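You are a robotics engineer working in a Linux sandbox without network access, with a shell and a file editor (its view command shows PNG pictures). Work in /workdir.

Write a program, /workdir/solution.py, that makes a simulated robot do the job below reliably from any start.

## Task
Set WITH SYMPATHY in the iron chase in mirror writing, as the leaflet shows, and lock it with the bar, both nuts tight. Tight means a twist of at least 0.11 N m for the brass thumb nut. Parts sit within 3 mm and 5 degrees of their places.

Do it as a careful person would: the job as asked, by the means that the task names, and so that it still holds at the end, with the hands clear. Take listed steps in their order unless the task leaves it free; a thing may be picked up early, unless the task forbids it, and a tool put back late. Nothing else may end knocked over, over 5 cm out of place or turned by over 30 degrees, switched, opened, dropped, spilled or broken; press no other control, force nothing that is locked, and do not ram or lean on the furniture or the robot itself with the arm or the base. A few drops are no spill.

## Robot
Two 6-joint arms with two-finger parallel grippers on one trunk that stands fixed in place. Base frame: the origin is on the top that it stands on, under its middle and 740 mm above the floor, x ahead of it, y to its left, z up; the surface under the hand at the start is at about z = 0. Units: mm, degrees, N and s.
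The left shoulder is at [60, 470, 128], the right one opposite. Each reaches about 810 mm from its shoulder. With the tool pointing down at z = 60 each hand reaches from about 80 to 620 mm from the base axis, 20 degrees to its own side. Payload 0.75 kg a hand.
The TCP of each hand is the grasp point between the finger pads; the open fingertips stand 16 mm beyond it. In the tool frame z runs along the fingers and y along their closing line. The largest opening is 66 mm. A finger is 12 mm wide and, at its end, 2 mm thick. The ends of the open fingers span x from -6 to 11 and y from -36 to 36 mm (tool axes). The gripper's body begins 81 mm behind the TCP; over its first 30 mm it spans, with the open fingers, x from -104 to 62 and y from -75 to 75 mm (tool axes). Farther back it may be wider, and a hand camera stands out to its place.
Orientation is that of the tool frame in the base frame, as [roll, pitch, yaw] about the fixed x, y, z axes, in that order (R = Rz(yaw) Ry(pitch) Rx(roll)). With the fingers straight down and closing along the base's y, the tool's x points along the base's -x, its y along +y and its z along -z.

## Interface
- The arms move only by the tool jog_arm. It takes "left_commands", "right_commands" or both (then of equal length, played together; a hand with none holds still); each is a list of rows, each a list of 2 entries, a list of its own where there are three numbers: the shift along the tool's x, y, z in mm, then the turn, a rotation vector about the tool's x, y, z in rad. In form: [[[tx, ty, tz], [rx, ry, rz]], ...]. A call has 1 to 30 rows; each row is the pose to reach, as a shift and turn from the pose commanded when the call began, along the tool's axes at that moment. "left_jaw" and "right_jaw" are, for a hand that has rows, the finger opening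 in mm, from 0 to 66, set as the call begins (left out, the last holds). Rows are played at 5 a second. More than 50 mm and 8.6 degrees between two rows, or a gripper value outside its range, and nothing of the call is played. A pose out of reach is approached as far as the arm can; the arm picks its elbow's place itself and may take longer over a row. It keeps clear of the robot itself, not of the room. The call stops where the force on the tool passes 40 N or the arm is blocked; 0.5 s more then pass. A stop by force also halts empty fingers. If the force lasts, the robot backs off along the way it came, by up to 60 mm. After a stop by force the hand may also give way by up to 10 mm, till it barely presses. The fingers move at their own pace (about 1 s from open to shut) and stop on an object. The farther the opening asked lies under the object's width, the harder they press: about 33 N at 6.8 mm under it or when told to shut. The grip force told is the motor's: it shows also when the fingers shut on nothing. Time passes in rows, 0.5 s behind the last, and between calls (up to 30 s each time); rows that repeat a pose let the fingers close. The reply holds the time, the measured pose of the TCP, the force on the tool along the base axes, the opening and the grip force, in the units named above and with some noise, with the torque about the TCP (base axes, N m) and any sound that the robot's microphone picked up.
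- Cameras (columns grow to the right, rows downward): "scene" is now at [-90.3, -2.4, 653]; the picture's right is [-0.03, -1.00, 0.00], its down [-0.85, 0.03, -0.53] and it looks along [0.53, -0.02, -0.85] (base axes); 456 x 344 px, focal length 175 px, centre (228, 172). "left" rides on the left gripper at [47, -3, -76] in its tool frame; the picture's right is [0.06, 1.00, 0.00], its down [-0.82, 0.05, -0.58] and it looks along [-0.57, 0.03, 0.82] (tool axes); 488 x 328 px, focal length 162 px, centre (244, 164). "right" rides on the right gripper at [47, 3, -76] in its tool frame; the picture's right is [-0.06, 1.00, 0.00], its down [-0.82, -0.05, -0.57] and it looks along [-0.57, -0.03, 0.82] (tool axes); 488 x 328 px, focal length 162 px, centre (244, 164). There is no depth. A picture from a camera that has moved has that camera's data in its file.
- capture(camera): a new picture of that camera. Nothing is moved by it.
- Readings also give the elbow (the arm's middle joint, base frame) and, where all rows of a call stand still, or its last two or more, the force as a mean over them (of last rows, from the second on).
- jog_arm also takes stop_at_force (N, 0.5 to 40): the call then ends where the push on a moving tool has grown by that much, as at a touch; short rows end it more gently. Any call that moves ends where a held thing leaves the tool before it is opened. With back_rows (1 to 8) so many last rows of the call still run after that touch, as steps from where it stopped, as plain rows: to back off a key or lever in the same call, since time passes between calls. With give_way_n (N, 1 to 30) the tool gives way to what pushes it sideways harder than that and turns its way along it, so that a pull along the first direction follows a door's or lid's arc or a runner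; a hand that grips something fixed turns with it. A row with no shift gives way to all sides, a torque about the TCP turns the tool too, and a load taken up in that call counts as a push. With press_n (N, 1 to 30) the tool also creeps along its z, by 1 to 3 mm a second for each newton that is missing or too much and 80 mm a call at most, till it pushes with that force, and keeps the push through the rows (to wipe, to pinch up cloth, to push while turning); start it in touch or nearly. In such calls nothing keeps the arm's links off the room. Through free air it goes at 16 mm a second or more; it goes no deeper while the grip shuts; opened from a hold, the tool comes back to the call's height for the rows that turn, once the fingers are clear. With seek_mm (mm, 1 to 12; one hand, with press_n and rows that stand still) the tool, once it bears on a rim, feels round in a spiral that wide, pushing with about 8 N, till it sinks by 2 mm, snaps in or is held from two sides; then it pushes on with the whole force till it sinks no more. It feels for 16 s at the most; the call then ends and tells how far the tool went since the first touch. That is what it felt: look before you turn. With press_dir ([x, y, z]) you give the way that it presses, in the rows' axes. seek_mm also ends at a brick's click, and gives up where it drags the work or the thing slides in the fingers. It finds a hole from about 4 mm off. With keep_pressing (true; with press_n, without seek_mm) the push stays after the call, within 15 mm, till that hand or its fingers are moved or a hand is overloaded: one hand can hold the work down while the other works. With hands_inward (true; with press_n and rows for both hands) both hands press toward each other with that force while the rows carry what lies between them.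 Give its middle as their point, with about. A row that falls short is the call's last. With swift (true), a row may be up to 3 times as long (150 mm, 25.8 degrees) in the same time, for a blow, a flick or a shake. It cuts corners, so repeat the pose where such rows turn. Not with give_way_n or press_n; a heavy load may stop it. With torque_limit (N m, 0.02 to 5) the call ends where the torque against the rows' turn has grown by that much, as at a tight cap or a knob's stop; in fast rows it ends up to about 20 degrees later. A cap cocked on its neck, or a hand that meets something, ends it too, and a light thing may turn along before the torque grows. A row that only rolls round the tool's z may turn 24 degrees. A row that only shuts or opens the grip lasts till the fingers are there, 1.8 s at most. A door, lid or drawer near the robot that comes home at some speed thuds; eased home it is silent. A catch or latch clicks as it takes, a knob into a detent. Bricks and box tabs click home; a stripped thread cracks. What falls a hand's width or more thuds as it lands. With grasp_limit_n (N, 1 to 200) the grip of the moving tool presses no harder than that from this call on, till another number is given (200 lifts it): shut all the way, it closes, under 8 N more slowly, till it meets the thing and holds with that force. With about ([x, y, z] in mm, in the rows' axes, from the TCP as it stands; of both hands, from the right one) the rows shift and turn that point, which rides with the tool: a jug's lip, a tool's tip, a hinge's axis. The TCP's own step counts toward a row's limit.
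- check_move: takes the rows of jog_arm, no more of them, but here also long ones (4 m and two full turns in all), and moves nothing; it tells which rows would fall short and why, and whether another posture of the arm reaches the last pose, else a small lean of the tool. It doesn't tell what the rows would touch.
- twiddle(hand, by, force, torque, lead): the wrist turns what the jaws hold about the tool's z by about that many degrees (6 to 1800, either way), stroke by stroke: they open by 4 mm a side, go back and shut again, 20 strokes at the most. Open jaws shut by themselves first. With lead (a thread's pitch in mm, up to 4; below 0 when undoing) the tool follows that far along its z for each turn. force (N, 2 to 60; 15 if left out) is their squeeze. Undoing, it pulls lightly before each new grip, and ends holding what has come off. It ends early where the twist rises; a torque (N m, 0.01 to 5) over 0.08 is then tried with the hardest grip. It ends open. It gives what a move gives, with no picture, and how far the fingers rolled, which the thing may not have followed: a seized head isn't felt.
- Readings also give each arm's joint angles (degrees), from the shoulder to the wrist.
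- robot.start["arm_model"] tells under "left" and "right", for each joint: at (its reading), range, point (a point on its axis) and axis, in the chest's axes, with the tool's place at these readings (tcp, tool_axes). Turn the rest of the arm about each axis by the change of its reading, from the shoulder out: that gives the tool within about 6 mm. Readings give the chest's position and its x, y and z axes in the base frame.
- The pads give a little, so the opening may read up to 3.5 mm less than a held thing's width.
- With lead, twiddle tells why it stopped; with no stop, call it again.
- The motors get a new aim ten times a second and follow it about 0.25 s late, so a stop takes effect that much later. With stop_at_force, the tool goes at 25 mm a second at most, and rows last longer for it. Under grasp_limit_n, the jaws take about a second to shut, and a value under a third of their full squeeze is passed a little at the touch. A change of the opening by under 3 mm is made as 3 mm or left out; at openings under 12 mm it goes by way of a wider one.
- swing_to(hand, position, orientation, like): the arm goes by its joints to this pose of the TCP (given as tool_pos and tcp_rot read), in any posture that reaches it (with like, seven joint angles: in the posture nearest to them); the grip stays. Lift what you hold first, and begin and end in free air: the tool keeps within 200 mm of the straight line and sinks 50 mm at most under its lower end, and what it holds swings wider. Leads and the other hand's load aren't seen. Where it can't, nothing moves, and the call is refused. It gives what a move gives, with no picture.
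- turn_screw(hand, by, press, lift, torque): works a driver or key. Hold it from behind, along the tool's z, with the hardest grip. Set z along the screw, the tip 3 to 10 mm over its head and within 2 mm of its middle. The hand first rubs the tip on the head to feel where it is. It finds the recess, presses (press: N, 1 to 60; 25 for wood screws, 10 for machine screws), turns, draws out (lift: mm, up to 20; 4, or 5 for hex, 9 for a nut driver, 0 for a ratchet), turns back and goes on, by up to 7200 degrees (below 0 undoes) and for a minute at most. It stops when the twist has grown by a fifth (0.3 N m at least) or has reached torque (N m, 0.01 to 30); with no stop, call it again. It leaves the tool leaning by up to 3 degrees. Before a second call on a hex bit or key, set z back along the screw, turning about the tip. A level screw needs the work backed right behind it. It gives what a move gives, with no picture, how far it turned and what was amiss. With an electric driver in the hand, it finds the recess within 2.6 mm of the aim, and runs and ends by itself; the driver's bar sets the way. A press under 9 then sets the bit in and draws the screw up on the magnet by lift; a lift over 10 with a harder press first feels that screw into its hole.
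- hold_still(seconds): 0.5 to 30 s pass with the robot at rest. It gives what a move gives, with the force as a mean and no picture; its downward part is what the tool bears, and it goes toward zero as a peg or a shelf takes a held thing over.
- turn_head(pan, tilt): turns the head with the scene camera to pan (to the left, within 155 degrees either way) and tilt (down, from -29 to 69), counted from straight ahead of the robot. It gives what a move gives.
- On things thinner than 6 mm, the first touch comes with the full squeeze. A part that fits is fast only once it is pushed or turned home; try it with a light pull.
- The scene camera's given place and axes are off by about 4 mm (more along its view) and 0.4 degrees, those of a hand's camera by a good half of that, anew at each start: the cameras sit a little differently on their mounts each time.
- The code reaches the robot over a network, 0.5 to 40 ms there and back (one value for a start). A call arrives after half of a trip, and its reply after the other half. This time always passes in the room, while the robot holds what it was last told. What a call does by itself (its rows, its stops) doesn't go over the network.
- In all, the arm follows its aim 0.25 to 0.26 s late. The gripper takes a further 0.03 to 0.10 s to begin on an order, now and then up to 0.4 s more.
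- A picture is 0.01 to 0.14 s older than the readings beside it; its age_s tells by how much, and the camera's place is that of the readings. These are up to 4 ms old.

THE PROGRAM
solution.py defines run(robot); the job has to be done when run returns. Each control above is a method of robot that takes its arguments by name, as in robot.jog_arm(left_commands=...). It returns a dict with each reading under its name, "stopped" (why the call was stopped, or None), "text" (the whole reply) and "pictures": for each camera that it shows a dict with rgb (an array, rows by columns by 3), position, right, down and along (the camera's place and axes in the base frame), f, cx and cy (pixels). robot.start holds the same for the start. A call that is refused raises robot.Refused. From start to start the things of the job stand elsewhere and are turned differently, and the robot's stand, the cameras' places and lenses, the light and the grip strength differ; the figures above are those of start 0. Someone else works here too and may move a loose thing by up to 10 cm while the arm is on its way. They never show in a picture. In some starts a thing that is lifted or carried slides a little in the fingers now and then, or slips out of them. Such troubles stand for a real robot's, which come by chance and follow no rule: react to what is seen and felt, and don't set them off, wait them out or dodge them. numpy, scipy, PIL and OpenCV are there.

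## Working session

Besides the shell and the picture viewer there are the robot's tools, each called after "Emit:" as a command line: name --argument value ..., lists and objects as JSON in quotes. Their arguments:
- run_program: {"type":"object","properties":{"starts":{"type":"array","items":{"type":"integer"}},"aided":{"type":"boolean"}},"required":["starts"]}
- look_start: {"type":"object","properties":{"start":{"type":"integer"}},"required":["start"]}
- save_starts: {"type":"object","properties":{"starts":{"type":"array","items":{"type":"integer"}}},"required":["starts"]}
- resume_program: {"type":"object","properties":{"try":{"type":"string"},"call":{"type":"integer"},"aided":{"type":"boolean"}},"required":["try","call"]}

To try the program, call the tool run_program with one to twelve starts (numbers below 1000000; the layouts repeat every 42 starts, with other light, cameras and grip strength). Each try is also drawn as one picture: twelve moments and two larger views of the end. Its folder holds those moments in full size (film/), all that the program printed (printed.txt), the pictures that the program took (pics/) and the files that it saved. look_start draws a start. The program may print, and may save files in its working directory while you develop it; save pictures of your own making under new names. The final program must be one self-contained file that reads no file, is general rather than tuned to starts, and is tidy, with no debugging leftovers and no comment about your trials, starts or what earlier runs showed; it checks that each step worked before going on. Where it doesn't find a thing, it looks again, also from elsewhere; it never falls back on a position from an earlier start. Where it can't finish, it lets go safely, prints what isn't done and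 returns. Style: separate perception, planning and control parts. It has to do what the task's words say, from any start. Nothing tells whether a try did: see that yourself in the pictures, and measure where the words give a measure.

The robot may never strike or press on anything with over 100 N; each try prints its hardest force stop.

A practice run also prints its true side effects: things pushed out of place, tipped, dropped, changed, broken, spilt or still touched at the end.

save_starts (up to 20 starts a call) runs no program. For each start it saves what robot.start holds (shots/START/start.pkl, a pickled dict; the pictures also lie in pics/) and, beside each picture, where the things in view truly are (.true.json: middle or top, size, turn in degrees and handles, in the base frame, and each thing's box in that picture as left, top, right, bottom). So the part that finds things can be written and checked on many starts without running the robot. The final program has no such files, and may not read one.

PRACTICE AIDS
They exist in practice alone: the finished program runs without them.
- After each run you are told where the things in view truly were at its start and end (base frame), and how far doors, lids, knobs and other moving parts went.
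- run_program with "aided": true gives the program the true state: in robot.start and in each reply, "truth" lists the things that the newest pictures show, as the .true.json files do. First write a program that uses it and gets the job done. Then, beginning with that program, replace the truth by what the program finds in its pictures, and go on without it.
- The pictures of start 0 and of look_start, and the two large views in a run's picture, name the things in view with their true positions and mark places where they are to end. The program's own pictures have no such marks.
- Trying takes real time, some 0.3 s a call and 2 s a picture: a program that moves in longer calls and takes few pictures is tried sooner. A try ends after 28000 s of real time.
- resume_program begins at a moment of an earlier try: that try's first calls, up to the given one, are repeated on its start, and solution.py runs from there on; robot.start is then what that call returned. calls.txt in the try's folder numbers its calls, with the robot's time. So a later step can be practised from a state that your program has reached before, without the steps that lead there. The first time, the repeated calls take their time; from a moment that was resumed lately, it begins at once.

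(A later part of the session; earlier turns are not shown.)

```bash
cd /workdir; cat src/40_parts.py
```

```text
# ======================================================================================================
# Perception: the parts
# ======================================================================================================

RANDOM = np.random.default_rng(0)
FLAT = (3, 3, 1e-3, 1e-5, 1e-5, 0.15)
CUBE_TURNS = Rotation.create_group('O').as_matrix().round()


def screened(eye, points, solids):
    """Which of the points lie behind one of the solids, seen from the eye."""
    if not len(solids) or not len(points):
        return np.zeros(len(points), bool)
    frames, halves = np.array([frame for frame, _ in solids]), np.array([half - 0.6 for _, half in solids])[:, None]
    start = (eye - frames[:, None, :3, 3]) @ frames[:, :3, :3]
    pace = 1 / ((points - eye) @ frames[:, :3, :3] + 1e-9)
    first, second = (-halves - start) * pace, (halves - start) * pace
    enter, leave = np.minimum(first, second).max(-1), np.maximum(first, second).min(-1)
    return ((enter < leave) & (enter < 1) & (leave > 0)).any(0)


def views_of(views, points, count):
    """The views that show most of these points, and show them largest."""
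    merit = [(view.labels_at(points) != HIDDEN).mean() / np.linalg.norm(points.mean(0) - view.frame[:3, 3]) ** 2
             for view in views]
    return [views[index] for index in np.argsort(merit)[::-1][:count] if merit[index] > 1 / 600 ** 2]


def visible_edges(view, edges, frame, solids):
    toward = unit(apply(inverse(frame), view.frame[:3, 3]) - edges[:, :3])
    facing = np.minimum((edges[:, 6:9] * toward).sum(1), (edges[:, 9:12] * toward).sum(1))
    edges = edges[facing > edges[:, 18]]
    points = apply(frame, edges[:, :3])
    return edges[(view.labels_at(points) != HIDDEN) & ~screened(view.frame[:3, 3], points, solids)]


def find_edges(view, edges, frame, reach):
    """Searches across each edge's image. Returns the normals, the offsets found, their clarity and weight."""
    points = apply(frame, edges[:, :3])
    pixels = view.project(points)
    along = 10 * (view.project(points + 0.1 * edges[:, 3:6] @ frame[:3, :3].T) - pixels)
    outward = view.project(points + 0.1 * edges[:, 12:15] @ frame[:3, :3].T) - pixels
    tangent = unit(along)
    normal = tangent[:, ::-1] * (1, -1)
    normal *= np.where((normal * outward).sum(1, keepdims=True) < 0, -1, 1)
    offsets = np.arange(-reach - 1.5, reach + 1.6, 0.5)
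    profile = 0
    for aside in (-0.8, 0, 0.8):
        at = ((pixels + aside * tangent - 0.5)[:, None] + normal[:, None] * offsets[:, None]).astype(np.float32)
        profile = profile + cv2.remap(view.rgb, at, None, cv2.INTER_CUBIC, borderMode=cv2.BORDER_REPLICATE) / 3
    step = (profile[:, :-4] - profile[:, 4:]) * view.balance
    size = np.linalg.norm(step, axis=-1)
    clarity = size / np.sqrt(profile[:, 2:-2].mean(-1) + 20)
    peak = (size[:, 1:-1] >= size[:, :-2]) & (size[:, 1:-1] > size[:, 2:])
    tinted = (step[:, 1:-1] * edges[:, None, 15:18]).sum(-1) >= -0.03 * size[:, 1:-1]
    merit = np.sqrt(clarity[:, 1:-1]) * peak * tinted / (1 + (offsets[3:-3] / reach) ** 2)
    each, best = np.arange(len(edges)), merit.argmax(1) + 1
    before, top, after = (size[each, best + k] for k in (-1, 0, 1))
    found = offsets[best + 2] + 0.25 * np.clip((after - before) / np.maximum(2 * top - before - after, 1e-6), -1, 1)
    clarity = np.clip(clarity[each, best] / 1.2, 0, 1) ** 2 * (merit.max(1) > 0)
    return normal, (pixels * normal).sum(1) + found, clarity, np.minimum(np.linalg.norm(along, axis=1) / 3, 1)


def fit_edges(part, views, solids, reaches, spread=(5, 5, 5, 0.2, 0.2, 0.2), axes=np.eye(3)):
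    """Moves a part till its edges lie on those in the views; spread tells how far, along and about the axes."""
    start, axes = part.frame, np.kron(np.eye(2), axes)
    prior = axes @ np.diag(np.array(spread, float) ** -2) @ axes.T
    own = part.solids() if len(part.shape.boxes) > 1 else []
    shown = [(view, visible_edges(view, part.shape.edges, start, solids + own)) for view in views]
    shown = [(view, edges) for view, edges in shown if len(edges)]
    part.match = part.gain = part.support = 0.0
    if not shown:
        return part
    local = np.vstack([edges[:, :3] for _, edges in shown])
    cameras = np.concatenate([np.tile(view.frame, (len(edges), 1, 1)) for view, edges in shown])
    lenses = np.vstack([np.tile(view.lens, (len(edges), 1)) for view, edges in shown])
    for reach in reaches:
        normal, target, clarity, weight = map(np.concatenate, zip(*[
            find_edges(view, edges, part.frame, reach) for view, edges in shown]))
        plane = np.c_[normal * lenses[:, :1], (normal * lenses[:, 1:]).sum(1) - target]
        plane = np.einsum('nij,nj->ni', cameras[:, :3, :3], plane)
        for width in (reach / 2, reach / 3, reach / 4):
            points = apply(part.frame, local)
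            sight = points - cameras[:, :3, 3]
            slope = plane / (sight * cameras[:, :3, 2]).sum(1, keepdims=True)
            error, slope = (slope * sight).sum(1), np.c_[slope, np.cross(points - part.centre, slope)]
            trust = weight * clarity / (1 + (error / width) ** 2) ** 2
            information = slope.T @ (slope * trust[:, None])
            pull = prior @ difference(start, part.frame) - slope.T @ (trust * error)
            part.frame = nudged(part.frame, np.linalg.solve(information + prior, pull))
    matched = weight * clarity / (1 + (error / 0.7) ** 4)
    part.support, part.information = weight.sum(), information
    part.match, part.gain = matched.sum() / (part.support + 3), matched.sum() - 0.4 * part.support
    return part


def box_rotations(boxes):
    tilts = Rotation.from_rotvec(np.c_[boxes[:, 4:6], np.zeros(len(boxes))])
    return (tilts * Rotation.from_rotvec(boxes[:, 3:4] * UP)).as_matrix()


class Silhouettes:
    """Rates boxes (x, y, foot, yaw, two tilts, half size) by the area of one colour that their images cover."""

    SIGNS = lattice(*[(-1, 1)] * 3)
    # Each face's corners, in the order in which they run round it as seen from outside.
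    FACES = np.array([[0, 1, 3, 2], [0, 4, 5, 1], [0, 2, 6, 4], [4, 6, 7, 5], [2, 3, 7, 6], [1, 5, 7, 3]])
    EDGES = np.array([pair for pair in itertools.combinations(range(8), 2) if pair[0] ^ pair[1] in (1, 2, 4)])

    def __init__(self, views, worth, place):
        self.views, self.sums = views, []
        for view in views:
            sums = np.cumsum(cv2.GaussianBlur(np.float32(worth)[view.labels], (0, 0), 1), axis=1)
            sums -= sums[:, int(np.clip(view.project(place)[0], 0, sums.shape[1] - 1)), None]
            sight = place - view.frame[:3, 3]
            self.sums.append(sums * np.float32(150 * (sight @ view.frame[:3, 2]) ** 3 / (sight @ sight) / view.lens[0] ** 2))
        rounds = [set(zip(face, np.roll(face, -1))) for face in self.FACES]
        self.sense = np.array([[((b, a) in sides) - ((a, b) in sides) for a, b in self.EDGES] for sides in rounds])

    def rate(self, boxes):
        rotations, halves = box_rotations(boxes), boxes[:, 6:]
        centres = boxes[:, :3] + (np.abs(rotations[:, 2]) * halves).sum(1, keepdims=True) * UP
        corners = centres[:, None] + (self.SIGNS * halves[:, None]) @ rotations.transpose(0, 2, 1)
        count = 6 if halves.max() < 30 else 16
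        places, total = ((np.arange(count) + 0.5) / count)[:, None], 0
        for view, sums in zip(self.views, self.sums):
            eye = np.einsum('nj,nji->ni', view.frame[:3, 3] - centres, rotations)
            outline = np.c_[eye < -halves, eye > halves] @ self.sense
            pixels = view.project(corners)
            start, run = pixels[:, self.EDGES[:, 0]], pixels[:, self.EDGES[:, 1]] - pixels[:, self.EDGES[:, 0]]
            at = np.clip(start[:, :, None] + run[:, :, None] * places - (1, 0.5), -9, 999).astype(np.float32)
            values = cv2.remap(sums, at.reshape(len(boxes), -1, 2), None, cv2.INTER_LINEAR, borderMode=cv2.BORDER_REPLICATE)
            area = (values.reshape(len(boxes), 12, count).mean(2) * run[..., 1] * outline).sum(1)
            total = total + area * (((corners - view.frame[:3, 3]) @ view.frame[:3, 2]).min(1) > 20)
        return total / len(self.views)

    def search(self, boxes, spread, penalty=lambda boxes: 0, rounds=14):
        for index in range(rounds + 1):
            best = boxes[np.argsort(penalty(boxes) - self.rate(boxes))[:10]]
            steps = RANDOM.normal(size=(110, 9)) * (RANDOM.random((110, 9)) < 0.6) * spread * 0.84 ** index
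            boxes = np.vstack([best, best[RANDOM.integers(len(best), size=110)] + steps])
        box = best[:1]
        rotation, half = box_rotations(box)[0], box[0, 6:]
        return pose(rotation, box[0, :3] + np.abs(rotation[2]) @ half * UP), half


def block_misfit(boxes):
    """How far the sizes of boxes are from that of any block."""
    halves = boxes[:, 6:][:, list(itertools.permutations(range(3)))]
    return 4 * ((halves - np.clip(halves, (5.8, 14.9, 10.5), (22.2, 14.9, 11))) ** 2).sum(2).min(1)


def ink_on_face(views, frame, solids):
    """How much of each square millimetre of a block's glyph face looks inked, and how well it is seen."""
    points = apply(frame, lattice(np.arange(48) - 23.5, np.arange(32) - 15.5, [BLOCK_HEIGHT / 2 - 1]))
    ink, weight = np.zeros((2, len(points)))
    for view in views:
        sight = view.frame[:3, 3] - apply(frame, UP * BLOCK_HEIGHT / 2)
        facing = unit(sight) @ frame[:3, 2]
        if facing > 0.25:
            seen = np.nonzero(view.labels_at(points) == WOOD)[0]
            seen = seen[~screened(view.frame[:3, 3], points[seen], solids)]
            sharpness = (facing * 150 / np.linalg.norm(sight)) ** 2
            ink[seen] += sharpness * np.clip(1 - view.labels_at(points[seen], view.yellow) / 42, 0, 1)
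            weight[seen] += sharpness
    return ink / (weight + 1e-9), weight / (weight + 0.3)


def read_block(views, frame, half, solids, count=4):
    """The likeliest blocks to fill a box, by its size and the glyph seen on one of its faces."""
    ranked = []
    for rotation in CUBE_TURNS:
        size, turned = np.abs(rotation.T @ half), frame @ pose(rotation)
        misfits = {shape: 3 * ((size - shape.half + 0.8 * UP) ** 2).sum() for shape in BLOCKS.values()}
        if min(misfits.values()) < 45:
            turned = turned @ shift(z=0.8)
            ink, weight = ink_on_face(views, turned, solids)
            ranked += [(misfit - weight @ (shape.ink * (2 * ink - shape.ink)) + 0.01 * lean(turned), shape, turned)
                       for shape, misfit in misfits.items()]
    return [Part(shape, turned) for _, shape, turned in sorted(ranked, key=lambda entry: entry[0])[:count]]


def occupancy(views, points, colours):
    """For each point, the share of its views that show each of the colours there, and how many views it has."""
    votes, seen = np.zeros((len(colours), len(points))), np.zeros(len(points))
    for view in views:
        sight = view.frame[:3, 3] - points
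        steep = np.nonzero(sight[:, 2] > 0.5 * np.linalg.norm(sight, axis=1))[0]
        labels = view.labels_at(points[steep])
        seen[steep] += labels != HIDDEN
        votes[:, steep] += labels == np.array(colours)[:, None]
    return votes / np.maximum(seen, 1), seen


def footprint_fits(cells, half, pitch):
    """For each cell, how well a part's footprint there fits the occupied cells, and at which yaw."""
    reach = int(np.hypot(*half[:2]) / pitch) + 3
    offsets = lattice(*[np.arange(-reach, reach + 1) * pitch] * 2)
    yaws = np.arange(0, np.pi, 4 * DEG) if half.max() > 30 else [0]
    fits = []
    for yaw in yaws:
        beyond = (np.abs(offsets @ rz(yaw)[:2, :2]) - half[:2]).max(1).reshape(2 * reach + 1, -1)
        inside, around = beyond <= 0, (beyond > 4) & (beyond < 12)
        kernel = inside / inside.sum() - (0.7 if half.max() > 30 else 0.3) * around / around.sum()
        fits.append(cv2.filter2D(cells, -1, np.float32(kernel), borderType=cv2.BORDER_CONSTANT))
    return np.max(fits, 0), np.array(yaws)[np.argmax(fits, 0)]


class Bench:
    """The parts as last seen."""

    PITCH = 4.0
    WORTH = {WOOD: (0, -1, -1, -1, 1, -0.3), BRASS: (0, -0.6, -1, -1, -0.2, 1), STEEL: (0, -1, 0, 1, 0, 0)}

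    def __init__(self):
        self.parts = []

    def of(self, shape):
        return [part for part in self.parts if part.shape is shape]

    @property
    def chase(self):
        return self.of(CHASE)[0]

    def solids(self, centre, radius, but=None):
        near = [part for part in self.parts if part is not but
                and np.linalg.norm(part.centre - centre) < radius + np.linalg.norm(part.shape.half)]
        return [MAT_SOLID] + [solid for part in near for solid in part.solids()]

    def around(self, part, but=None):
        return self.solids(part.centre, np.linalg.norm(part.shape.half) + 25, but or part)

    def level(self, places, chase=True):
        """The height of the table, the mat or the chase's floor at these places."""
        height = MAT_TOP * (np.abs(places[..., :2]) < MAT_HALF + 1).all(-1)
        for part in self.of(CHASE) * chase:
            inside = (np.abs((places[..., :2] - part.centre[:2]) @ part.frame[:2, :2]) < CHASE_HALF[:2]).all(-1)
            height = np.where(inside, part.centre[2] + CHASE_FLOOR, height)
        return height

    def _laid_flat(self, shape, frame):
        """The part lying on the face that is nearly down in this pose; None if there is no such face."""
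        axis = np.abs(frame[2, :3]).argmax()
        upright = frame[:3, axis] * np.sign(frame[2, axis])
        gap = self.level(frame[:3, 3], shape is not CHASE) + shape.half[axis] - frame[2, 3]
        if np.delete(np.abs(frame[2, :3]) * shape.half, axis).max() > 3 or abs(gap) > 5:
            return None
        return Part(shape, nudged(frame, np.r_[gap * UP, np.cross(upright, UP)]))

    def fit(self, part, views, reaches=(4, 2.5, 1.5), but=None):
        """Fits a part to the views: lying flat if it seems to, else freely."""
        solids, start = self.around(part, but), part.frame
        fit_edges(part, views, solids, reaches, (3, 3, 1.5, 0.04, 0.04, 0.2) if part.flat else (4, 4, 4, 0.2, 0.2, 0.2))
        if part.shape in (STRIP, BAR):
            rolls = [part.frame @ pose(ry(angle * DEG)) for angle in range(0, 360, 90 if part.shape is STRIP else 180)]
            part.frame = min(rolls, key=lean)
        part.flat, part.views = False, views
        for frame, near in ((part.frame, (2, 1.5)), (start, reaches)):
            flat = None if part.flat else self._laid_flat(part.shape, frame)
            if flat and fit_edges(flat, views, solids, near, FLAT).match > 0.85 * part.match:
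                part.frame, part.match, part.gain, part.flat = flat.frame, flat.match, flat.gain, True
        part.sure = part.match > 0.55 and (part.sure or part.shape.name not in BLOCKS)
        return part

    def track(self, part, view):
        """Fits a part to a new view, starting from where it was. Returns how far off that was, None if it's gone."""
        spread = FLAT if part.flat else (2.5, 2.5, 1.2, 0.05, 0.05, 0.1)
        found = fit_edges(Part(part.shape, part.frame), [view], self.around(part), (4, 2.5, 1.5), spread)
        self.last = found  #dev
        if found.match < np.clip(0.6 * part.match, 0.38, 0.5):
            return None
        moved = np.linalg.norm(found.corners - part.corners, axis=1).max()
        part.frame, part.views = found.frame, part.views[-7:] * int(moved < 2.5) + [view]
        return moved

    def read_again(self, part):
        """Reads a block anew from its views. True if it is the same block, lying the same way."""
        found = self.best_block(part.views, part.frame, part.shape.half, part)
        if found is None:
            return True
        same = found.shape is part.shape and any(
            np.linalg.norm(difference(found.frame @ turned, part.frame)[3:]) < 0.5 for turned in symmetries(part.shape))
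        say('    read', same, desc(found))  #dev
        if not same and found.gain > fit_edges(Part(part.shape, part.frame), part.views, self.around(part), (1.5,)).gain:
            self.parts[self.parts.index(part)] = found
            return False
        part.sure = found.sure and same
        return True

    def move(self, part, frame):
        """Gives a part a new pose; the chase takes along what is set in it."""
        for other in self.parts if part.shape is CHASE else ():
            if other.set:
                other.frame = frame @ inverse(part.frame) @ other.frame
        part.frame = frame

    def best_block(self, views, frame, half, but=None):
        solids = self.solids(frame[:3, 3], 50, but)
        choices = [self.fit(choice, views, but=but) for choice in read_block(views, frame, half, solids)]
        if not choices:
            return None
        block = max(choices, key=lambda part: part.gain)
        (ink, weight), glyph = ink_on_face(views, block.frame, solids), block.shape.ink
        block.sure = block.match > 0.55 and weight @ (glyph * (2 * ink - glyph)) > 0.5 * glyph @ glyph
        return block

    def find_block(self, views, place):
        silhouettes = Silhouettes(views, self.WORTH[WOOD], place)
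        boxes = np.r_[place[:2], self.level(place), 0, 0, 0, 13, 13, 12] + RANDOM.uniform(-1, 1, (400, 9)) * (
            7, 7, 0, np.pi / 4, 0, 0, 7, 7, 4)
        spread = np.array([3, 3, 0, 0.2, 0, 0, 2, 2, 2])
        found = [self.best_block(views, *silhouettes.search(boxes, spread, block_misfit))]
        for _ in range(2):
            if found[-1] is None or found[-1].match < 0.6:
                boxes[:, 2:6] = RANDOM.uniform(-1, 1, (400, 4)) * (8, np.pi, 0.6, 0.6) + (5, 0, 0, 0)
                spread[2:6] = 3, 0.25, 0.25, 0.25
                found.append(self.best_block(views, *silhouettes.search(boxes, spread, block_misfit, 20)))
        return max(filter(None, found), key=lambda part: part.gain, default=None)

    def _find_other(self, shape, views, place, yaw):
        box = np.r_[place[:2], self.level(place, shape is not CHASE), yaw, 0, 0, shape.half]
        spread = np.array([3, 3, 0, 0.03, 0, 0, 0, 0, 0])
        if shape is NUT:
            box[2], box[6:] = box[2] + 12, (10, 10, 4.5)
        frame, _ = Silhouettes(views, self.WORTH[shape.colour], place).search(box[None], spread, rounds=8)
        if shape is NUT:
            frame = shift(*frame[:2, 3], box[2] - 12 + NUT_HALF[2])
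        frames = [frame, frame @ pose(rz(np.pi))][:2 if shape is CHASE else 1]
        return max((self.fit(Part(shape, frame), views) for frame in frames), key=lambda part: part.gain)

    def has_room(self, part):
        """Whether a part can be there: it neither floats nor lies in another."""
        others = [other for other in self.parts if other is not part]
        inside = any((np.abs(apply(inverse(other.frame), part.centre)) < other.shape.half + 3).all()
                     for other in others if other.shape is not CHASE)
        return not inside and clearance(part.frame, load_points(part.shape, np.eye(4)), self.around(part)) < 7

    def discover(self, views, low, high):
        """Adds the parts that the views show between two corners and that aren't known yet."""
        axes = [np.arange(a, b, self.PITCH) for a, b in zip(low, high)]
        places, size = lattice(*axes, [0.0]), [len(axis) for axis in axes]
        colours, ground = (STEEL, WOOD, BRASS), self.level(places, False)[:, None]
        shares = [occupancy(views, places + (ground + height) * UP, colours) for height in (5, 12, 19)]
        maps = np.max([np.clip(share * 2 - 1, 0, 1) * np.minimum(seen / 2, 1) for share, seen in shares], 0)
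        on_leaflet = (np.abs(apply(inverse(LEAFLET_SOLID[0]), places + 12 * UP)) < LEAFLET_SOLID[1]).all(1)
        maps = dict(zip(colours, np.float32(maps * ~on_leaflet)))

        def covered(part, margin):
            local = apply(inverse(part.frame), places + part.centre[2] * UP)
            return (np.abs(local) < part.shape.half + margin).all(1)

        for shape, count in ((CHASE, 1), (BAR, 1), (NUT, 2), (STRIP, 2), (None, 14)):
            cells = maps[shape.colour if shape else WOOD]
            for part in self.parts:
                cells[covered(part, 5) & (part.shape is not CHASE or shape is BAR)] = 0
            fits, yaws = footprint_fits(cells.reshape(size), shape.half if shape else np.ones(3) * 8, self.PITCH)
            fits, yaws = fits.ravel(), yaws.ravel()
            for _ in range(count + 4 if shape else 30):
                index = fits.argmax()
                if fits[index] < 0.35 or shape and len(self.of(shape)) >= count:
                    break
                place = places[index] + (ground[index] + 12) * UP
                outline = apply(pose(rz(yaws[index]), place), (shape or NUT).corners)
                chosen = views_of(views, np.vstack([outline, place]), 7)
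                part = chosen and (self._find_other(shape, chosen, place, yaws[index]) if shape
                                   else self.find_block(chosen, place))
                fits[np.linalg.norm(places - places[index], axis=1) < (30 if shape else 12)] = 0
                say('   seed', shape and shape.name, place, part and desc(part))  #dev
                if part and part.match > 0.35 and self.has_room(part):
                    self.parts.append(part)
                    fits[covered(part, 7)] = 0
```

```bash
cd /workdir; F='seed|view |^    [A-Za-z]+\(|settle|^bench|chase True|held m'; grep -v -E "$F" runs/024_start0/dev.txt | cut -c1-260 | head -120
```

```text
move 16 bar(71.9,0.1,18.5) y0 t0 m0.89 g225 v7F left cost 0.8 open 36 tilt 12 direct
    pick None bar(70.4,0.5,18.5) y-3 t0 m0.36 g-1 v0?
search bar [71.89  0.1  18.5 ]
trouble the bar was not where it had been seen
TROUBLE the bar was not where it had been seen
move 16 bar(63.6,-89.4,18.5) y-0 t0 m0.76 g110 v5F right cost 0.7 open 36 tilt 12 direct
    pick 0.1708657761655281 bar(63.5,-89.4,18.5) y-0 t0 m0.90 g37 v0?
    at t 89.6 [-1.4 -0.5 -0.8 -0.1 -0.1  0.2] F [2.2, 1.1, 0.8] o 36.0 0.1
    shut t 98.6 [-0.4  0.3  0.7 -0.1 -0.1 -0. ] F [-1.6, -2.3, 0.1] o 21.4 32.9
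    over t 111.3 [ 0.   0.1 -0.7  0.  -0.2 -0.1] F [-0.2, -1.4, -1.4] o 21.4 32.8
    peck t 113.1 [-0.3  0.1 -4.9  0.2 -0.1  0. ] F [0.7, 0.2, 0.2] o 21.4 33.0
    holes [ -0.52 -53.54  -5.53  -0.67  56.45  -4.79]
    bring[0 0 7] t 114.5 [ 0.3  0.3  6.8  0.4 -0.1 -0. ] F [-2.1, -5.1, 13.8] o 21.4 33.4
trouble the bar met something on its way
    down t 123.0 [ 0.   0.2 -0.8 -0.1  0.   0.2] F [-0.4, -0.3, 0.4] o 21.4 33.5
    rest bar(63.2,-88.1,18.5) y-0 t0 m0.89 g36 v1F [-0.35  1.32 -0.   -0.   -0.    0.19]
TROUBLE the bar met something on its way
move 16 bar(63.2,-88.1,18.5) y-0 t0 m0.89 g36 v1F right cost 0.8 open 36 tilt 12 direct
    pick 0.148499671403018 bar(63.3,-88.2,18.5) y-0 t0 m0.90 g39 v0?
    at t 134.0 [-0.9  0.9  0.8 -0.1  0.2  0.1] F [-0.1, 0.3, 1.8] o 36.3 0.0
    shut t 141.4 [-0.4  0.  -0.1 -0.1  0.1  0.1] F [-2.3, -2.7, -0.4] o 21.4 33.5
    over t 157.6 [ 0.8  0.5 -0.7  0.2 -0.1 -0.2] F [0.7, 2.9, -1.6] o 21.4 33.1
    peck t 159.3 [ 0.3  0.6 -4.1  0.  -0.1 -0.1] F [1.6, 0.8, 0.5] o 21.4 33.2
    holes [ -0.68 -55.38  -3.96  -0.4   54.62  -3.47]
    bring[0 0 7] t 161.0 [ 0.6  1.2  1.8  0.2 -0.  -0.1] F [0.0, 0.5, 1.0] o 21.4 32.7
    rest bar(-90.8,-0.3,24.8) y-0 t0 m0.91 g36 v1F [-0.77 -0.44 -0.    0.   -0.    0.  ]
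HOME 16 bar [-0.78 -0.46  0.    0.   -0.    0.01] t 165.5 cpu 13
move 17 nut(-2.0,-148.9,21.5) y2 t0 m0.91 g115 v7F right cost 0.1 open 40 tilt 0 direct
    pick 0.45336655150266214 nut(-1.9,-148.8,21.5) y3 t0 m0.91 g26 v0?
    at t 175.5 [ 0.3  0.4  0.9 -0.  -0.   0.1] F [-0.2, 0.3, 0.9] o 40.3 0.0
    shut t 177.8 [ 1.8  0.2  0.7  0.2 -0.1  0.1] F [2.2, 2.6, -0.5] o 24.8 33.0
    over t 193.8 [-0.1 -0.6  0.4 -0.1  0.   0. ] F [1.2, 2.8, -0.3] o 24.8 32.8
    peck t 195.7 [ 0.   0.2 -3.6 -0.  -0.  -0. ] F [1.0, 1.7, 2.8] o 24.8 32.5
    holes [ -0.05 -55.34  -3.66]
    twiddle 268.7 None ['fingers rolled: 720.0', 'strokes: 5'] [-0.1, 0.01, -0.02] 65.7
    after t 269.4 [-1.5 -0.4 -9.8 -1.3 -0.2  0. ] F [0.6, 0.6, 0.1] o 65.7 0.0
    rest nut(-89.8,-56.0,45.7) y-3 t0 m0.89 g28 v1 [ 0.08 -1.31 -0.18 -0.17  0.12 -2.77]
    nut [ 0.17 -0.32  2.86 -0.17  0.12 -0.  ]
    at t 278.3 [ 0.3  0.3  0.1  0.3 -0.2  0.1] F [1.2, 1.0, 1.8] o 39.7 0.0
    twiddle 343.3 None ['fingers rolled: 600.0', 'strokes: 4'] [-0.1, 0.01, 0.0] 65.7
    after t 344.1 [ 0.  -0.9  0.8 -0.7  0.4 -0. ] F [0.0, 0.4, -0.1] o 65.7 0.1
    rest nut(-90.8,-55.6,43.1) y-0 t3 m0.86 g26 v1 [-0.83  0.06 -0.55  2.03  1.56 -0.56]
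    nut [-0.77  0.02  0.31  2.04  1.55 -0.  ]
HOME 17 nut [-0.77  0.02  0.31  2.04  1.55 -0.  ] t 348.8 cpu 14
move 18 nut(30.1,134.9,21.5) y0 t0 m0.86 g105 v7F left cost 0.1 open 40 tilt 0 direct
    pick 0.5807571333739192 nut(30.0,135.0,21.5) y1 t0 m0.85 g22 v0?
    at t 360.4 [-0.1  0.5  1.7 -0.3 -0.1 -0.2] F [1.5, -0.3, 2.3] o 40.0 0.1
    shut t 366.2 [ 0.4  0.2  0.8 -0.1 -0.   0.3] F [0.9, -0.6, 0.0] o 24.5 32.8
    over t 382.2 [ 1.  -0.4  1.3 -0.2 -0.  -0.1] F [-0.2, 0.3, -0.2] o 24.2 33.5
    peck t 384.0 [ 1.2 -1.1 -0.7 -0.5 -0.3 -0.1] F [-0.3, 2.0, 13.2] o 24.2 32.2
    holes [ 1.54 53.79 -0.64]
    over t 392.1 [ 0.1  0.3  0.7  0.1 -0.1 -0.1] F [-1.3, 1.3, -0.9] o 24.2 33.0
    peck t 394.0 [ 0.3  0.2 -4.3 -0.1  0.   0.1] F [1.0, -0.2, 5.9] o 24.5 33.6
    holes [ 0.17 55.27 -3.74]
    twiddle 446.3 None ['fingers rolled: 720.0', 'strokes: 5'] [0.01, 0.0, -0.04] 58.6
    after t 447.1 [ 0.2 -2.2 -1.6  0.1 -0.3 -0. ] F [0.2, -0.8, 1.0] o 58.6 0.1
    rest nut(-90.9,54.1,45.8) y-2 t0 m0.79 g24 v1 [-0.5  -0.13  0.03  0.15 -0.14 -1.86]
    nut [-0.4  -0.12  2.99  0.15 -0.14 -0.  ]
    at t 459.4 [ 0.7 -0.5 -0.4 -0.4 -0.1  0. ] F [0.4, -0.3, 2.4] o 39.7 0.1
    twiddle 521.3 None ['fingers rolled: 720.0', 'strokes: 5'] [0.05, 0.02, 0.01] 58.6
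    after t 522.1 [ 0.7  0.7 -4.8  0.4  0.5  0. ] F [-1.9, 2.1, -0.2] o 58.6 0.2
    rest nut(-90.9,54.2,43.8) y2 t1 m0.82 g24 v1 [-0.34 -0.04 -0.   -0.71 -0.98  1.82]
    nut [-0.28 -0.06  0.99 -0.72 -0.98  0.  ]
    at t 532.6 [ 0.1  0.1  0.9 -0.2 -0.2 -0.1] F [-0.1, 0.0, 1.5] o 39.7 0.0
    twiddle 595.2 None ['fingers rolled: 720.0', 'strokes: 5'] [-0.09, -0.03, 0.0] 58.6
    after t 595.9 [ 2.3  1.1 -1.6  1.4  0.9  0. ] F [0.2, 0.4, -1.2] o 58.6 0.1
    rest nut(-90.8,54.4,41.7) y2 t1 m0.84 g25 v1 [-0.2   0.11 -1.09 -0.39 -1.11  2.03]
    nut [-0.14  0.02 -1.09 -0.4  -1.11  0.  ]
    at t 604.5 [ 0.8  1.1  1.1 -0.3 -0.1 -0.3] F [0.3, -0.7, 2.3] o 39.7 0.1
    twiddle 675.9 the twist at the wrist rose to the torque asked for ['fingers rolled: 147.0', 'strokes: 4', 'stopped: the twist at the wrist rose to the torque asked for'] [-0.03, -0.03, -0.03] 66.0
    after t 676.6 [  0.8  -1.4 -12.6  -0.    1.8  -0. ] F [0.0, 1.0, -0.9] o 66.0 0.0
    rest nut(-90.6,54.7,42.2) y3 t1 m0.85 g28 v1 [ 0.05  0.27 -0.61  0.22  0.72  2.86]
    nut [-0.49  0.44 -0.61  0.22  0.72  0.  ]
HOME 18 nut [-0.49  0.44 -0.61  0.22  0.72  0.  ] t 681.6 cpu 16
```

```bash
cd /workdir; F='seed|view |^    [A-Za-z]+\(|settle|^bench|chase True|held m'; for s in 7 ; do echo == $s; grep -v -E "$F" runs/024_start$s/dev.txt | cut -c1-230 | head -150; done
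```

```text
== 7
study H(-169.7,76.8,14.9) y86 t90 m0.77 g143 v7F?
   -> H(-170.0,76.8,14.9) y-94 t90 m0.73 g143 v7F? H(-170.0,76.8,14.9) y86 t90 m0.73 g143 v7F?
study T(86.7,-333.0,22.5) y-37 t0 m0.78 g156 v7F?
   -> T(86.8,-332.8,22.5) y-37 t0 m0.76 g212 v8F T(86.8,-332.8,22.5) y-37 t0 m0.76 g212 v8F
study H(-130.0,-429.0,8.0) y-76 t178 m0.80 g104 v6?
   -> P(-129.6,-429.2,9.8) y-79 t90 m0.76 g163 v8F P(-129.6,-429.2,9.8) y-70 t90 m0.76 g164 v8F
study H(-168.3,-128.4,11.0) y148 t90 m0.70 g112 v7F?
   -> H(-168.2,-128.0,10.9) y-10 t90 m0.73 g177 v8F? H(-168.2,-128.0,10.9) y-12 t90 m0.73 g176 v8F?
move 16 bar(71.8,0.2,18.5) y-0 t0 m0.90 g250 v7F left cost 0.1 open 36 tilt 0 direct
    pick 0.15403943163435938 bar(71.9,0.3,18.5) y0 t0 m0.94 g42 v0?
    at t 116.5 [ 0.  -1.6 -1.  -0.  -0.1  0.1] F [0.2, -0.5, 1.8] o 35.8 0.1
    shut t 127.3 [-0.7 -1.  -1.4 -0.2  0.1  0. ] F [1.5, -0.7, -0.3] o 21.4 22.1
    over t 143.3 [ 0.3  0.5 -0.1 -0.  -0.   0.2] F [-0.6, 0.0, -2.4] o 21.4 21.7
    peck t 144.9 [ 0.1  0.  -3.9 -0.2 -0.1  0.2] F [-0.1, 1.0, 0.1] o 21.4 22.3
    holes [ -0.08 -56.22  -4.    -0.18  53.77  -5.31]
    bring[0 0 7] t 146.6 [ 0.3  0.3  7.3 -0.6 -0.4  0.1] F [-2.4, 6.0, 17.8] o 21.4 22.1
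trouble the bar met something on its way
    down t 154.9 [ 0.9 -0.5  1.7 -0.1 -0.2  0.1] F [0.6, -0.5, -1.6] o 21.4 21.9
    rest bar(72.0,-0.6,18.5) y0 t0 m0.93 g40 v1F [ 0.2  -0.81  0.    0.    0.    0.08]
TROUBLE the bar met something on its way
move 16 bar(72.0,-0.6,18.5) y0 t0 m0.93 g40 v1F left cost 0.1 open 36 tilt 0 direct
    pick 0.341765882353502 bar(71.8,-0.8,18.5) y0 t0 m0.93 g40 v0?
    at t 165.8 [ 0.5  0.5  1.7 -0.2 -0.1  0.2] F [0.4, -0.5, 2.3] o 35.5 0.1
    shut t 171.4 [ 1.5 -0.7  0.2 -0.3 -0.2  0.2] F [-1.4, 0.8, 0.3] o 21.4 21.6
    over t 182.8 [ 0.2  0.3 -0.8  0.1  0.   0.1] F [1.5, -2.0, -2.4] o 21.4 22.2
    peck t 184.4 [-0.1  0.6 -4.  -0.4 -0.  -0. ] F [1.3, -0.2, 0.5] o 21.4 21.6
    holes [ -0.69  54.6   -4.46  -0.82 -55.4   -3.64]
trouble the left arm was stopped: stopped in row 4 (left hand): the force on the tool changed by as much as was asked; the commanded pose now lies on the row's line, as far along as the tool got
    down t 197.5 [-0.1  0.8  1.1 -0.2 -0.1  0.2] F [0.1, 0.4, -0.1] o 21.4 22.0
    rest bar(69.7,1.7,18.5) y0 t0 m0.94 g40 v1F [-2.35  2.3   0.   -0.   -0.    0.09]
TROUBLE the left arm was stopped: stopped in row 4 (left hand): the force on the tool changed by as much as was asked; the commanded pose now lies on the row's line, as far along as the tool got
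move 16 bar(69.7,1.7,18.5) y0 t0 m0.94 g40 v1F left cost 2.9 open 36 tilt 12 direct
    pick 0.1022210021439314 bar(69.6,1.7,18.5) y0 t0 m0.94 g42 v0?
    at t 206.4 [-0.4 -0.8  1.8 -0.2 -0.1 -0.1] F [0.4, 0.0, 1.5] o 35.5 0.1
    shut t 211.9 [ 0.3  0.3  0.9  0.1 -0.2 -0.2] F [-0.3, -0.6, 0.4] o 21.4 22.0
    over t 230.1 [-0.3 -1.   0.7 -0.1 -0.  -0.4] F [0.5, 0.6, -1.7] o 21.4 21.7
    peck t 231.9 [ 0.  -0.5 -0.  -0.2  0.1 -0.4] F [-2.0, 2.5, 17.3] o 21.4 21.9
    holes [  0.09  53.26  -0.68  -0.86 -56.73  -0.02]
    over t 238.2 [-0.1 -0.1 -1.4  0.1  0.1 -0.2] F [0.9, -0.3, -2.6] o 21.4 22.1
    peck t 239.8 [ 0.6 -1.1 -0.4 -0.2 -0.1 -0.1] F [-0.6, 0.8, 10.4] o 21.4 22.3
    holes [  0.35  53.24  -0.62  -0.09 -56.75   0.06]
    over t 244.4 [ 0.3 -0.1  0.4 -0.1 -0.   0.1] F [1.6, -1.6, -2.2] o 21.4 21.8
    peck t 246.2 [ 0.1 -0.7 -0.1 -0.1 -0.2  0. ] F [-0.4, 1.7, 11.4] o 21.4 21.7
    holes [ -0.07  53.37  -0.65  -0.08 -56.63   0.08]
    over t 254.2 [-0.1 -0.1  1.  -0.1  0.  -0.1] F [-1.1, 0.9, -3.0] o 21.4 21.9
    peck t 256.0 [-0.3  0.5 -4.1 -0.   0.1 -0.1] F [-0.9, -0.1, -0.2] o 21.4 21.9
    holes [ -0.01  55.14  -4.49  -0.3  -54.85  -3.79]
    bring[0 0 7] t 257.4 [ 0.7  0.4  7.6 -0.4 -0.3 -0.2] F [-1.6, 2.3, 16.9] o 21.4 22.1
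trouble the bar met something on its way
    down t 268.1 [-0.3 -0.7  1.6  0.  -0.1 -0.3] F [0.2, 0.2, -0.4] o 21.4 21.8
    rest bar(68.3,1.8,18.5) y-0 t0 m0.94 g42 v1F [-1.4   0.19 -0.    0.    0.   -0.6 ]
TROUBLE the bar met something on its way
move 16 bar(68.3,1.8,18.5) y-0 t0 m0.94 g42 v1F left cost 2.9 open 36 tilt 12 direct
    pick 0.2726421900815793 bar(68.4,1.9,18.5) y-0 t0 m0.92 g39 v0?
    at t 280.9 [ 0.7 -0.2  0.4 -0.3 -0.  -0.1] F [1.3, -0.7, 1.3] o 35.5 0.1
    shut t 283.2 [ 1.  -0.9  1.2 -0.3 -0.1 -0.1] F [-0.7, -0.1, 0.2] o 21.4 22.1
    over t 292.3 [-0.3  0.1 -0.4  0.1 -0.2  0. ] F [0.2, -0.5, -2.4] o 21.4 22.0
    peck t 293.9 [ 0.   0.6 -4.7 -0.1 -0.  -0. ] F [-0.4, 0.3, 0.3] o 21.4 22.3
    holes [ -0.46 -55.19  -4.19  -0.46  54.81  -3.85]
    bring[0 0 7] t 295.3 [-0.4  0.2  1.4  0.1  0.2  0.2] F [-0.4, 0.5, 0.1] o 21.4 22.6
    rest bar(-90.6,0.3,24.8) y-0 t0 m0.90 g34 v1F [-0.8   0.07  0.   -0.   -0.   -0.18]
HOME 16 bar [-0.81  0.07  0.   -0.   -0.   -0.18] t 299.8 cpu 22
move 17 nut(19.1,170.0,21.5) y3 t0 m0.92 g144 v7F left cost 0.1 open 40 tilt 0 direct
    pick 0.6948484278863549 nut(19.3,170.3,21.5) y2 t0 m0.91 g26 v0?
    at t 304.8 [-0.6  1.2 -0.3 -0.2 -0.3 -0.1] F [0.2, -0.5, 1.9] o 39.4 0.1
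    shut t 308.8 [ 0.5  0.7  0.4 -0.2 -0.4 -0.1] F [0.9, 0.3, -0.2] o 25.0 22.4
    over t 324.9 [-0.1 -0.4 -1.2 -0.1  0.   0. ] F [1.8, -2.8, -0.7] o 25.0 21.8
    peck t 326.6 [ 0.3 -0.  -3.9 -0.3  0.1  0.2] F [1.6, -1.3, 6.2] o 25.0 21.9
    holes [  0.39 -54.55  -4.25]
    twiddle 367.7 None ['fingers rolled: 720.0', 'strokes: 5'] [0.08, 0.03, -0.02] 39.4
    after t 368.4 [ 0.2  1.8  0.2  1.9 -0.5  0. ] F [0.1, 0.1, -0.9] o 39.4 0.0
    rest nut(-92.0,-53.8,45.1) y-0 t0 m0.81 g22 v1 [-1.71  1.05 -0.17  0.08 -0.23 -0.3 ]
    nut [-0.81 -0.26  2.29  0.08 -0.23  0.  ]
    at t 380.3 [-0.7  0.1 -0.5 -0.3  0.1 -0.3] F [-0.3, -0.9, 1.5] o 39.4 0.1
    twiddle 447.0 None ['fingers rolled: 700.0', 'strokes: 4'] [0.03, -0.06, -0.01] 65.9
    after t 447.7 [ 0.6 -0.7 -5.3  0.3  1.1  0. ] F [0.8, 0.0, -0.3] o 65.9 0.1
    rest nut(-93.4,-53.2,45.2) y-0 t9 m0.58 g12 v1 [-2.28  0.32  2.14  7.37  4.5   0.01]
    nut [-0.53  5.63  2.43  7.35  4.54 -0.  ]
move 17 nut(-93.4,-53.2,45.2) y-0 t9 m0.58 g12 v1 left cost 0.2 open 40 tilt 9 direct
    pick 2.3029505748577095 nut(-94.2,-51.3,45.0) y-1 t8 m0.67 g15 v0?
    at t 458.6 [-0.8  0.3  1.6 -0.1 -0.2 -0. ] F [0.9, 0.1, 2.4] o 40.0 0.0
    shut t 466.2 [ 1.  -0.1  1.3 -0.1 -0.2 -0.1] F [-0.8, -0.3, 0.2] o 25.0 22.0
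trouble the left arm was stopped: stopped in row 1 (left hand): the held thing left the tool; the commanded pose is now the measured one
search nut [-88.99 -57.68 103.14]
study H(-210.9,57.9,14.9) y-78 t90 m0.70 g75 v4F?
   -> A(-211.2,58.5,14.9) y-79 t90 m0.56 g74 v7F? A(-211.2,58.5,14.9) y101 t90 m0.57 g78 v7F?
TROUBLE the left arm was stopped: stopped in row 1 (left hand): the held thing left the tool; the commanded pose is now the measured one
move 17 nut(77.0,-125.8,21.5) y-0 t0 m0.82 g99 v7F left cost 4.0 open 40 tilt 0 direct
    pick 0.33742726356218405 nut(76.8,-125.8,21.5) y-1 t0 m0.83 g23 v0?
    at t 510.2 [-0.1 -0.8 -0.5 -0.2 -0.1 -0.1] F [-1.3, 1.7, -0.5] o 40.0 0.0
    shut t 512.5 [-0.  -1.1 -3.6 -0.2 -0.1 -0.2] F [2.3, -4.1, -0.7] o 25.0 21.9
trouble the chase is not where it was
search nut [-92.13 -59.4   81.86]
study I(-61.3,471.5,7.8) y-97 t142 m0.37 g-3 v4?
   -> I(-62.0,471.1,8.4) y-97 t41 m0.21 g-77 v7? I(-63.0,489.8,-8.4) y-70 t66 m0.17 g-62 v7?
TROUBLE the chase is not where it was
study A(-137.8,387.4,22.5) y149 t0 m0.91 g134 v3F
   -> A(-137.6,387.6,22.5) y149 t0 m0.82 g255 v6F A(-137.6,387.6,22.5) y149 t0 m0.82 g255 v6F
study H(-168.0,-128.1,10.9) y-18 t90 m0.80 g134 v7F?
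   -> H(-167.5,-128.3,9.8) y-33 t180 m0.42 g10 v8? I(-169.3,-128.4,10.2) y10 t140 m0.21 g-47 v8?
study A(-211.0,57.2,14.9) y102 t90 m0.62 g81 v7F?
   -> H(-211.4,57.7,14.9) y102 t90 m0.57 g79 v8F? H(-211.4,57.7,14.9) y-78 t90 m0.57 g80 v8F?
move 17 H(-167.5,-128.3,9.8) y-33 t180 m0.42 g10 v8? right cost 5.4 open 39 tilt 40 [ -69.   -200.     23.78]
    pick None H(-166.8,-128.8,9.6) y-33 t180 m0.02 g-21 v0?
search H [-167.45 -128.33    9.76]
trouble the H was not where it had been seen
TROUBLE the H was not where it had been seen
move 17 H(-211.3,57.5,14.9) y-79 t90 m0.68 g77 v6F? left cost 6.6 open 37 tilt 40 [ -69.   -200.     24.37]
    pick 0.820505329077239 H(-211.3,58.0,14.9) y-77 t90 m0.76 g17 v0?
trouble the left arm was stopped: stopped in row 5 (left hand): the force on the tool changed by as much as was asked; the commanded pose now lies on the row's line, as far along as the tool got
TROUBLE the left arm was stopped: stopped in row 5 (left hand): the force on the tool changed by as much as was asked; the commanded pose now lies on the row's line, as far along as the tool got
move 17 H(-211.3,58.0,14.9) y-77 t90 m0.68 g77 v7F? left cost 1.0 open 36 tilt 0 [-46.  225.   25.9]
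    pick 0.8034201819199754 H(-210.8,57.7,14.9) y-78 t90 m0.70 g21 v0?
    at t 725.5 [ 0.6 -0.5  0.9 -0.1 -0.2 -0.4] F [0.2, -0.1, 1.3] o 37.1 0.1
    shut t 727.7 [ 1.2 -0.1  1.   0.2 -0.1 -0.3] F [-1.0, 1.3, -0.5] o 21.1 21.4
    down t 734.6 [1.  0.1 0.9 0.2 0.1 0.2] F [-0.7, 0.8, 2.3] o 21.1 21.4
    rest H(-45.4,225.0,25.9) y-120 t90 m0.72 g23 v1F? [0.58 0.02 0.   0.   0.   0.11]
    read False A(-43.6,225.9,26.9) y150 t90 m0.70 g14 v1?
study I(45.9,468.1,6.6) y-91 t106 m0.45 g4 v2?
   -> I(46.1,468.0,6.9) y89 t73 m0.17 g-76 v5? I(50.9,476.5,5.3) y-61 t110 m0.34 g-13 v5?
study I(-17.4,469.5,11.5) y-101 t180 m0.42 g2 v3F?
   -> I(-17.2,470.2,11.5) y-100 t0 m0.18 g-64 v6F? butterfly(-28.5,492.7,2.7) y49 t0 m0.16 g-62 v6?
study W(-46.6,465.7,36.1) y9 t112 m0.52 g10 v3?
   -> W(-46.6,467.1,36.5) y10 t71 m0.21 g-69 v6? I(-50.3,480.3,5.8) y-111 t90 m0.17 g-45 v6F?
```

```bash
cd /workdir; cat dev/ed.py; cat dev/base.py | sed -n 1,200p | grep -n -A40 "class Logged"; F='seed|view |^    [A-Za-z]+\(|settle|^bench|chase True|held m'; grep -v -E "$F" runs/024_start37/dev.txt | cut -c1-330 | head -50
```

```text
def sub(f,a,b):
    import glob
    f=glob.glob(f'/workdir/src/{f}*')[0]; s=open(f).read(); assert s.count(a)==1,(f,s.count(a),a); open(f,'w').write(s.replace(a,b))
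def cut(f,a,b,new):
    import glob
    f=glob.glob(f'/workdir/src/{f}*')[0]; s=open(f).read(); assert s.count(a)==1,(f,s.count(a),a); i=s.index(a); j=s.index(b,i+1) if b else len(s); open(f,'w').write(s[:i]+new+s[j:])
38:class Logged:
39-    """wraps robot; appends every call to log.pkl (pictures by file index)"""
40-    def __init__(s,robot):
41-        s._r=robot; s.start=robot.start; s.Refused=robot.Refused; s._f=open('log.pkl','wb'); s._n=0; s._dump('start',{},robot.start)
42-    def _dump(s,n,k,r):
43-        if isinstance(r,dict):
44-            r={a:b for a,b in r.items()}
45-            if 'pictures' in r: r['pictures']={c:{a:(cv2.imencode('.png',b)[1] if a=='rgb' else b) for a,b in p.items()} for c,p in r['pictures'].items()}
46-        pickle.dump((n,k,r),s._f); s._f.flush()
47-    def note(s,name,**k): s._dump('note:'+name,k,None)
48-    def __getattr__(s,name):
49-        def f(**k):
50-            try: r=getattr(s._r,name)(**k)
51-            except s.Refused as e:
52-                s._dump('refused:'+name,k,str(e)); raise
53-            s._dump(name,k,r); return r
54-        return f
55-def load(path,pics=True):
56-    out=[]
57-    with open(path+'/log.pkl','rb') as f:
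58-        while True:
59-            try: n,k,r=pickle.load(f)
60-            except (EOFError,pickle.UnpicklingError): break
61-            if pics and isinstance(r,dict):
62-                for p in r.get('pictures',{}).values(): p['rgb']=cv2.imdecode(p['rgb'],1)
63-            out.append((n,k,r))
64-    return out
65-class Arm0:
66-    def __init__(s,robot,h):
67-        s.r=robot; s.h=h; s.k=Kin(robot.start,h); s.cmd=None
68-    def swing(s,T):
69-        r=s.r.swing_to(hand=s.h,position=[float(v) for v in T[:3,3]],orientation=[float(v) for v in Rot.from_matrix(T[:3,:3]).as_euler('xyz',degrees=True)])
70-        s.cmd=T; s.r.note('cmd',h=s.h,T=T); return r
71-    def rows(s,Ts,**k):
72-        r=None
73-        for i in range(0,len(Ts),30):
74-            rows=[]
75-            for T in Ts[i:i+30]:
76-                d=inv(s.cmd)@T; rows.append([d[:3,3].tolist(),rotvec(d[:3,:3]).tolist()])
77-            r=s.r.jog_arm(**{s.h+'_commands':rows},**k); s.cmd=Ts[i:i+30][-1]; s.r.note('cmd',h=s.h,T=s.cmd)
78-        return r
move 16 bar(71.8,0.2,18.5) y0 t0 m0.81 g221 v7F right cost 0.4 open 36 tilt 0 direct
    pick 0.047771584151515056 bar(71.9,0.2,18.5) y0 t0 m0.94 g40 v0?
    at t 70.1 [-0.1 -0.1 -1.6  0.2  0.4  0.1] F [1.4, -0.4, 1.5] o 36.0 0.1
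    shut t 79.2 [ 1.1 -0.7 -0.6  0.2  0.1 -0. ] F [1.7, 2.2, -0.2] o 21.4 32.6
    over t 87.2 [ 0.1 -0.3  0.9  0.2 -0.1 -0. ] F [0.3, -0.8, 0.2] o 21.4 32.4
    peck t 89.0 [-0.  -0.3 -6.5 -0.1  0.1  0.1] F [0.3, -0.5, -0.1] o 21.4 33.4
    holes [ -0.75  54.41  -6.25  -0.69 -55.59  -6.46]
    bring[0 0 7] t 90.4 [-0.1 -0.1 -0.4 -0.   0.   0.1] F [0.7, 0.0, 0.4] o 21.4 33.1
    rest bar(-103.2,-22.3,24.8) y-168 t0 m0.87 g32 v1F [-0.36 -1.13  0.   -0.    0.    0.08]
HOME 16 bar [-0.58 -1.01  0.    0.    0.    0.08] t 94.8 cpu 11
move 17 nut(23.0,-166.9,21.5) y-1 t0 m0.91 g113 v7F right cost 0.1 open 40 tilt 0 direct
    pick 0.2921292040795829 nut(23.3,-166.8,21.5) y-1 t0 m0.84 g23 v0?
    at t 99.7 [ 1.6  0.4  0.1 -0.1 -0.2 -0.4] F [0.9, 0.4, 1.2] o 40.5 0.1
    shut t 107.0 [-0.2 -0.2 -0.   0.1 -0.2 -0.2] F [1.3, 0.6, 0.3] o 24.8 33.0
    over t 116.1 [ 0.1 -0.2 -0.2 -0.1  0.1 -0.2] F [-0.3, 0.3, -0.6] o 24.8 33.0
    peck t 117.7 [ 0.   0.7 -3.1  0.1  0.  -0.2] F [-1.6, -0.8, 12.3] o 24.8 33.0
    holes [ -0.22 -54.8   -3.04]
    twiddle 168.4 None ['fingers rolled: 720.0', 'strokes: 5'] [-0.03, 0.0, 0.03] 38.8
    after t 169.1 [ 0.7  0.3 -2.9 -1.  -0.4 -0. ] F [-0.8, 0.6, -0.9] o 38.8 0.0
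    rest nut(-91.7,-74.7,46.3) y9 t0 m0.86 g25 v1 [-0.24  0.21 -0.19  0.32 -0.07 -3.08]
    nut [-0.24  0.31  3.47  0.3  -0.14 -0.  ]
    at t 177.3 [ 0.2  0.5 -0.2 -0.   0.2 -0.1] F [-0.9, -0.3, 2.3] o 38.8 0.0
    twiddle 227.9 None ['fingers rolled: 720.0', 'strokes: 5'] [-0.04, 0.05, 0.03] 38.8
    after t 228.6 [ 0.6  0.6 -3.4 -0.9  0.2 -0. ] F [0.1, -0.3, -1.3] o 38.8 0.1
    rest nut(-91.4,-74.9,43.0) y9 t1 m0.84 g25 v1 [-0.08  0.01 -1.29  0.21  1.09 -2.66]
    nut [-0.08  0.06  0.19  0.43  1.02 -0.  ]
    at t 238.6 [ 0.4  0.9 -0.2 -0.2  0.1 -0.2] F [-0.4, 1.2, 1.3] o 38.8 0.1
    twiddle 313.1 None ['fingers rolled: 720.0', 'strokes: 5'] [-0.02, 0.0, 0.04] 66.0
    after t 313.8 [ 2.3 -0.6 -3.7  0.  -1.1 -0. ] F [-0.8, -1.9, -1.2] o 66.0 0.1
    rest nut(-91.2,-74.7,41.2) y14 t2 m0.83 g25 v1 [ 0.1   0.24 -1.59  1.8  -0.98  2.12]
    nut [ 0.15  0.23 -1.59  1.56 -1.32  0.  ]
    at t 322.5 [ 0.3  0.5 -0.1  0.1  0.  -0.2] F [0.1, 0.5, 1.7] o 40.1 0.0
    twiddle 361.1 the twist at the wrist rose to the torque asked for ['fingers rolled: 220.0', 'strokes: 3', 'stopped: the twist at the wrist rose to the torque asked for'] [-0.04, 0.03, 0.02] 38.8
    after t 361.8 [  4.4 -14.9  -6.9  -2.7   1.1  -0. ] F [-0.5, -1.3, -0.7] o 38.8 0.1
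    rest nut(-91.1,-75.4,38.8) y14 t4 m0.70 g17 v1 [ 0.19 -0.42 -3.99 -3.62 -1.53  2.12]
    nut [ 0.07 -1.44 -3.99 -3.86 -0.75  0.  ]
HOME 17 nut [ 0.07 -1.44 -3.99 -3.86 -0.75  0.  ] t 366.0 cpu 13
move 18 nut(4.1,237.1,21.5) y-1 t0 m0.85 g89 v7F left cost 0.5 open 40 tilt 0 direct
    pick 0.2985346942634637 nut(4.3,237.3,21.5) y-1 t0 m0.83 g23 v0?
    at t 376.5 [ 0.3 -0.7  0.1 -0.  -0.1  0.2] F [-0.2, 0.2, 1.5] o 40.1 0.1
    shut t 378.7 [ 0.1 -0.3 -0.4  0.  -0.1  0.1] F [-0.7, 1.0, 0.1] o 24.5 32.6
    over t 389.9 [ 0.3 -0.2 -1.6 -0.1 -0.2 -0.1] F [0.7, -4.5, 0.8] o 24.5 33.3
    peck t 391.5 [-0.   0.1 -4.4 -0.2 -0.1  0. ] F [0.8, -1.1, 1.6] o 24.5 33.1
    holes [ 0.14 55.87 -3.51]
    twiddle 432.5 the arm has no room for the strokes ['fingers rolled: 349.0', 'strokes: 6', 'stopped: the arm has no room for the strokes'] [0.01, -0.03, 0.02] 24.8
    after t 433.7 [-0.5  0.5 -2.   1.2  0.1 -0. ] F [0.5, -2.7, -3.3] o 24.8 31.7
    rest nut(-114.3,34.1,45.9) y10 t0 m0.87 g27 v1 [-0.65  1.1  -0.09  0.13  0.11 -1.47]
    nut [-0.45  0.57  3.09  0.15  0.08 -0.  ]
    at t 444.1 [ 0.5 -0.4  1.7  0.  -0.1 -0. ] F [0.7, -1.9, 1.9] o 39.8 0.0
    twiddle 509.3 None ['fingers rolled: 300.0', 'strokes: 4'] [-0.05, 0.01, -0.02] 66.0
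```

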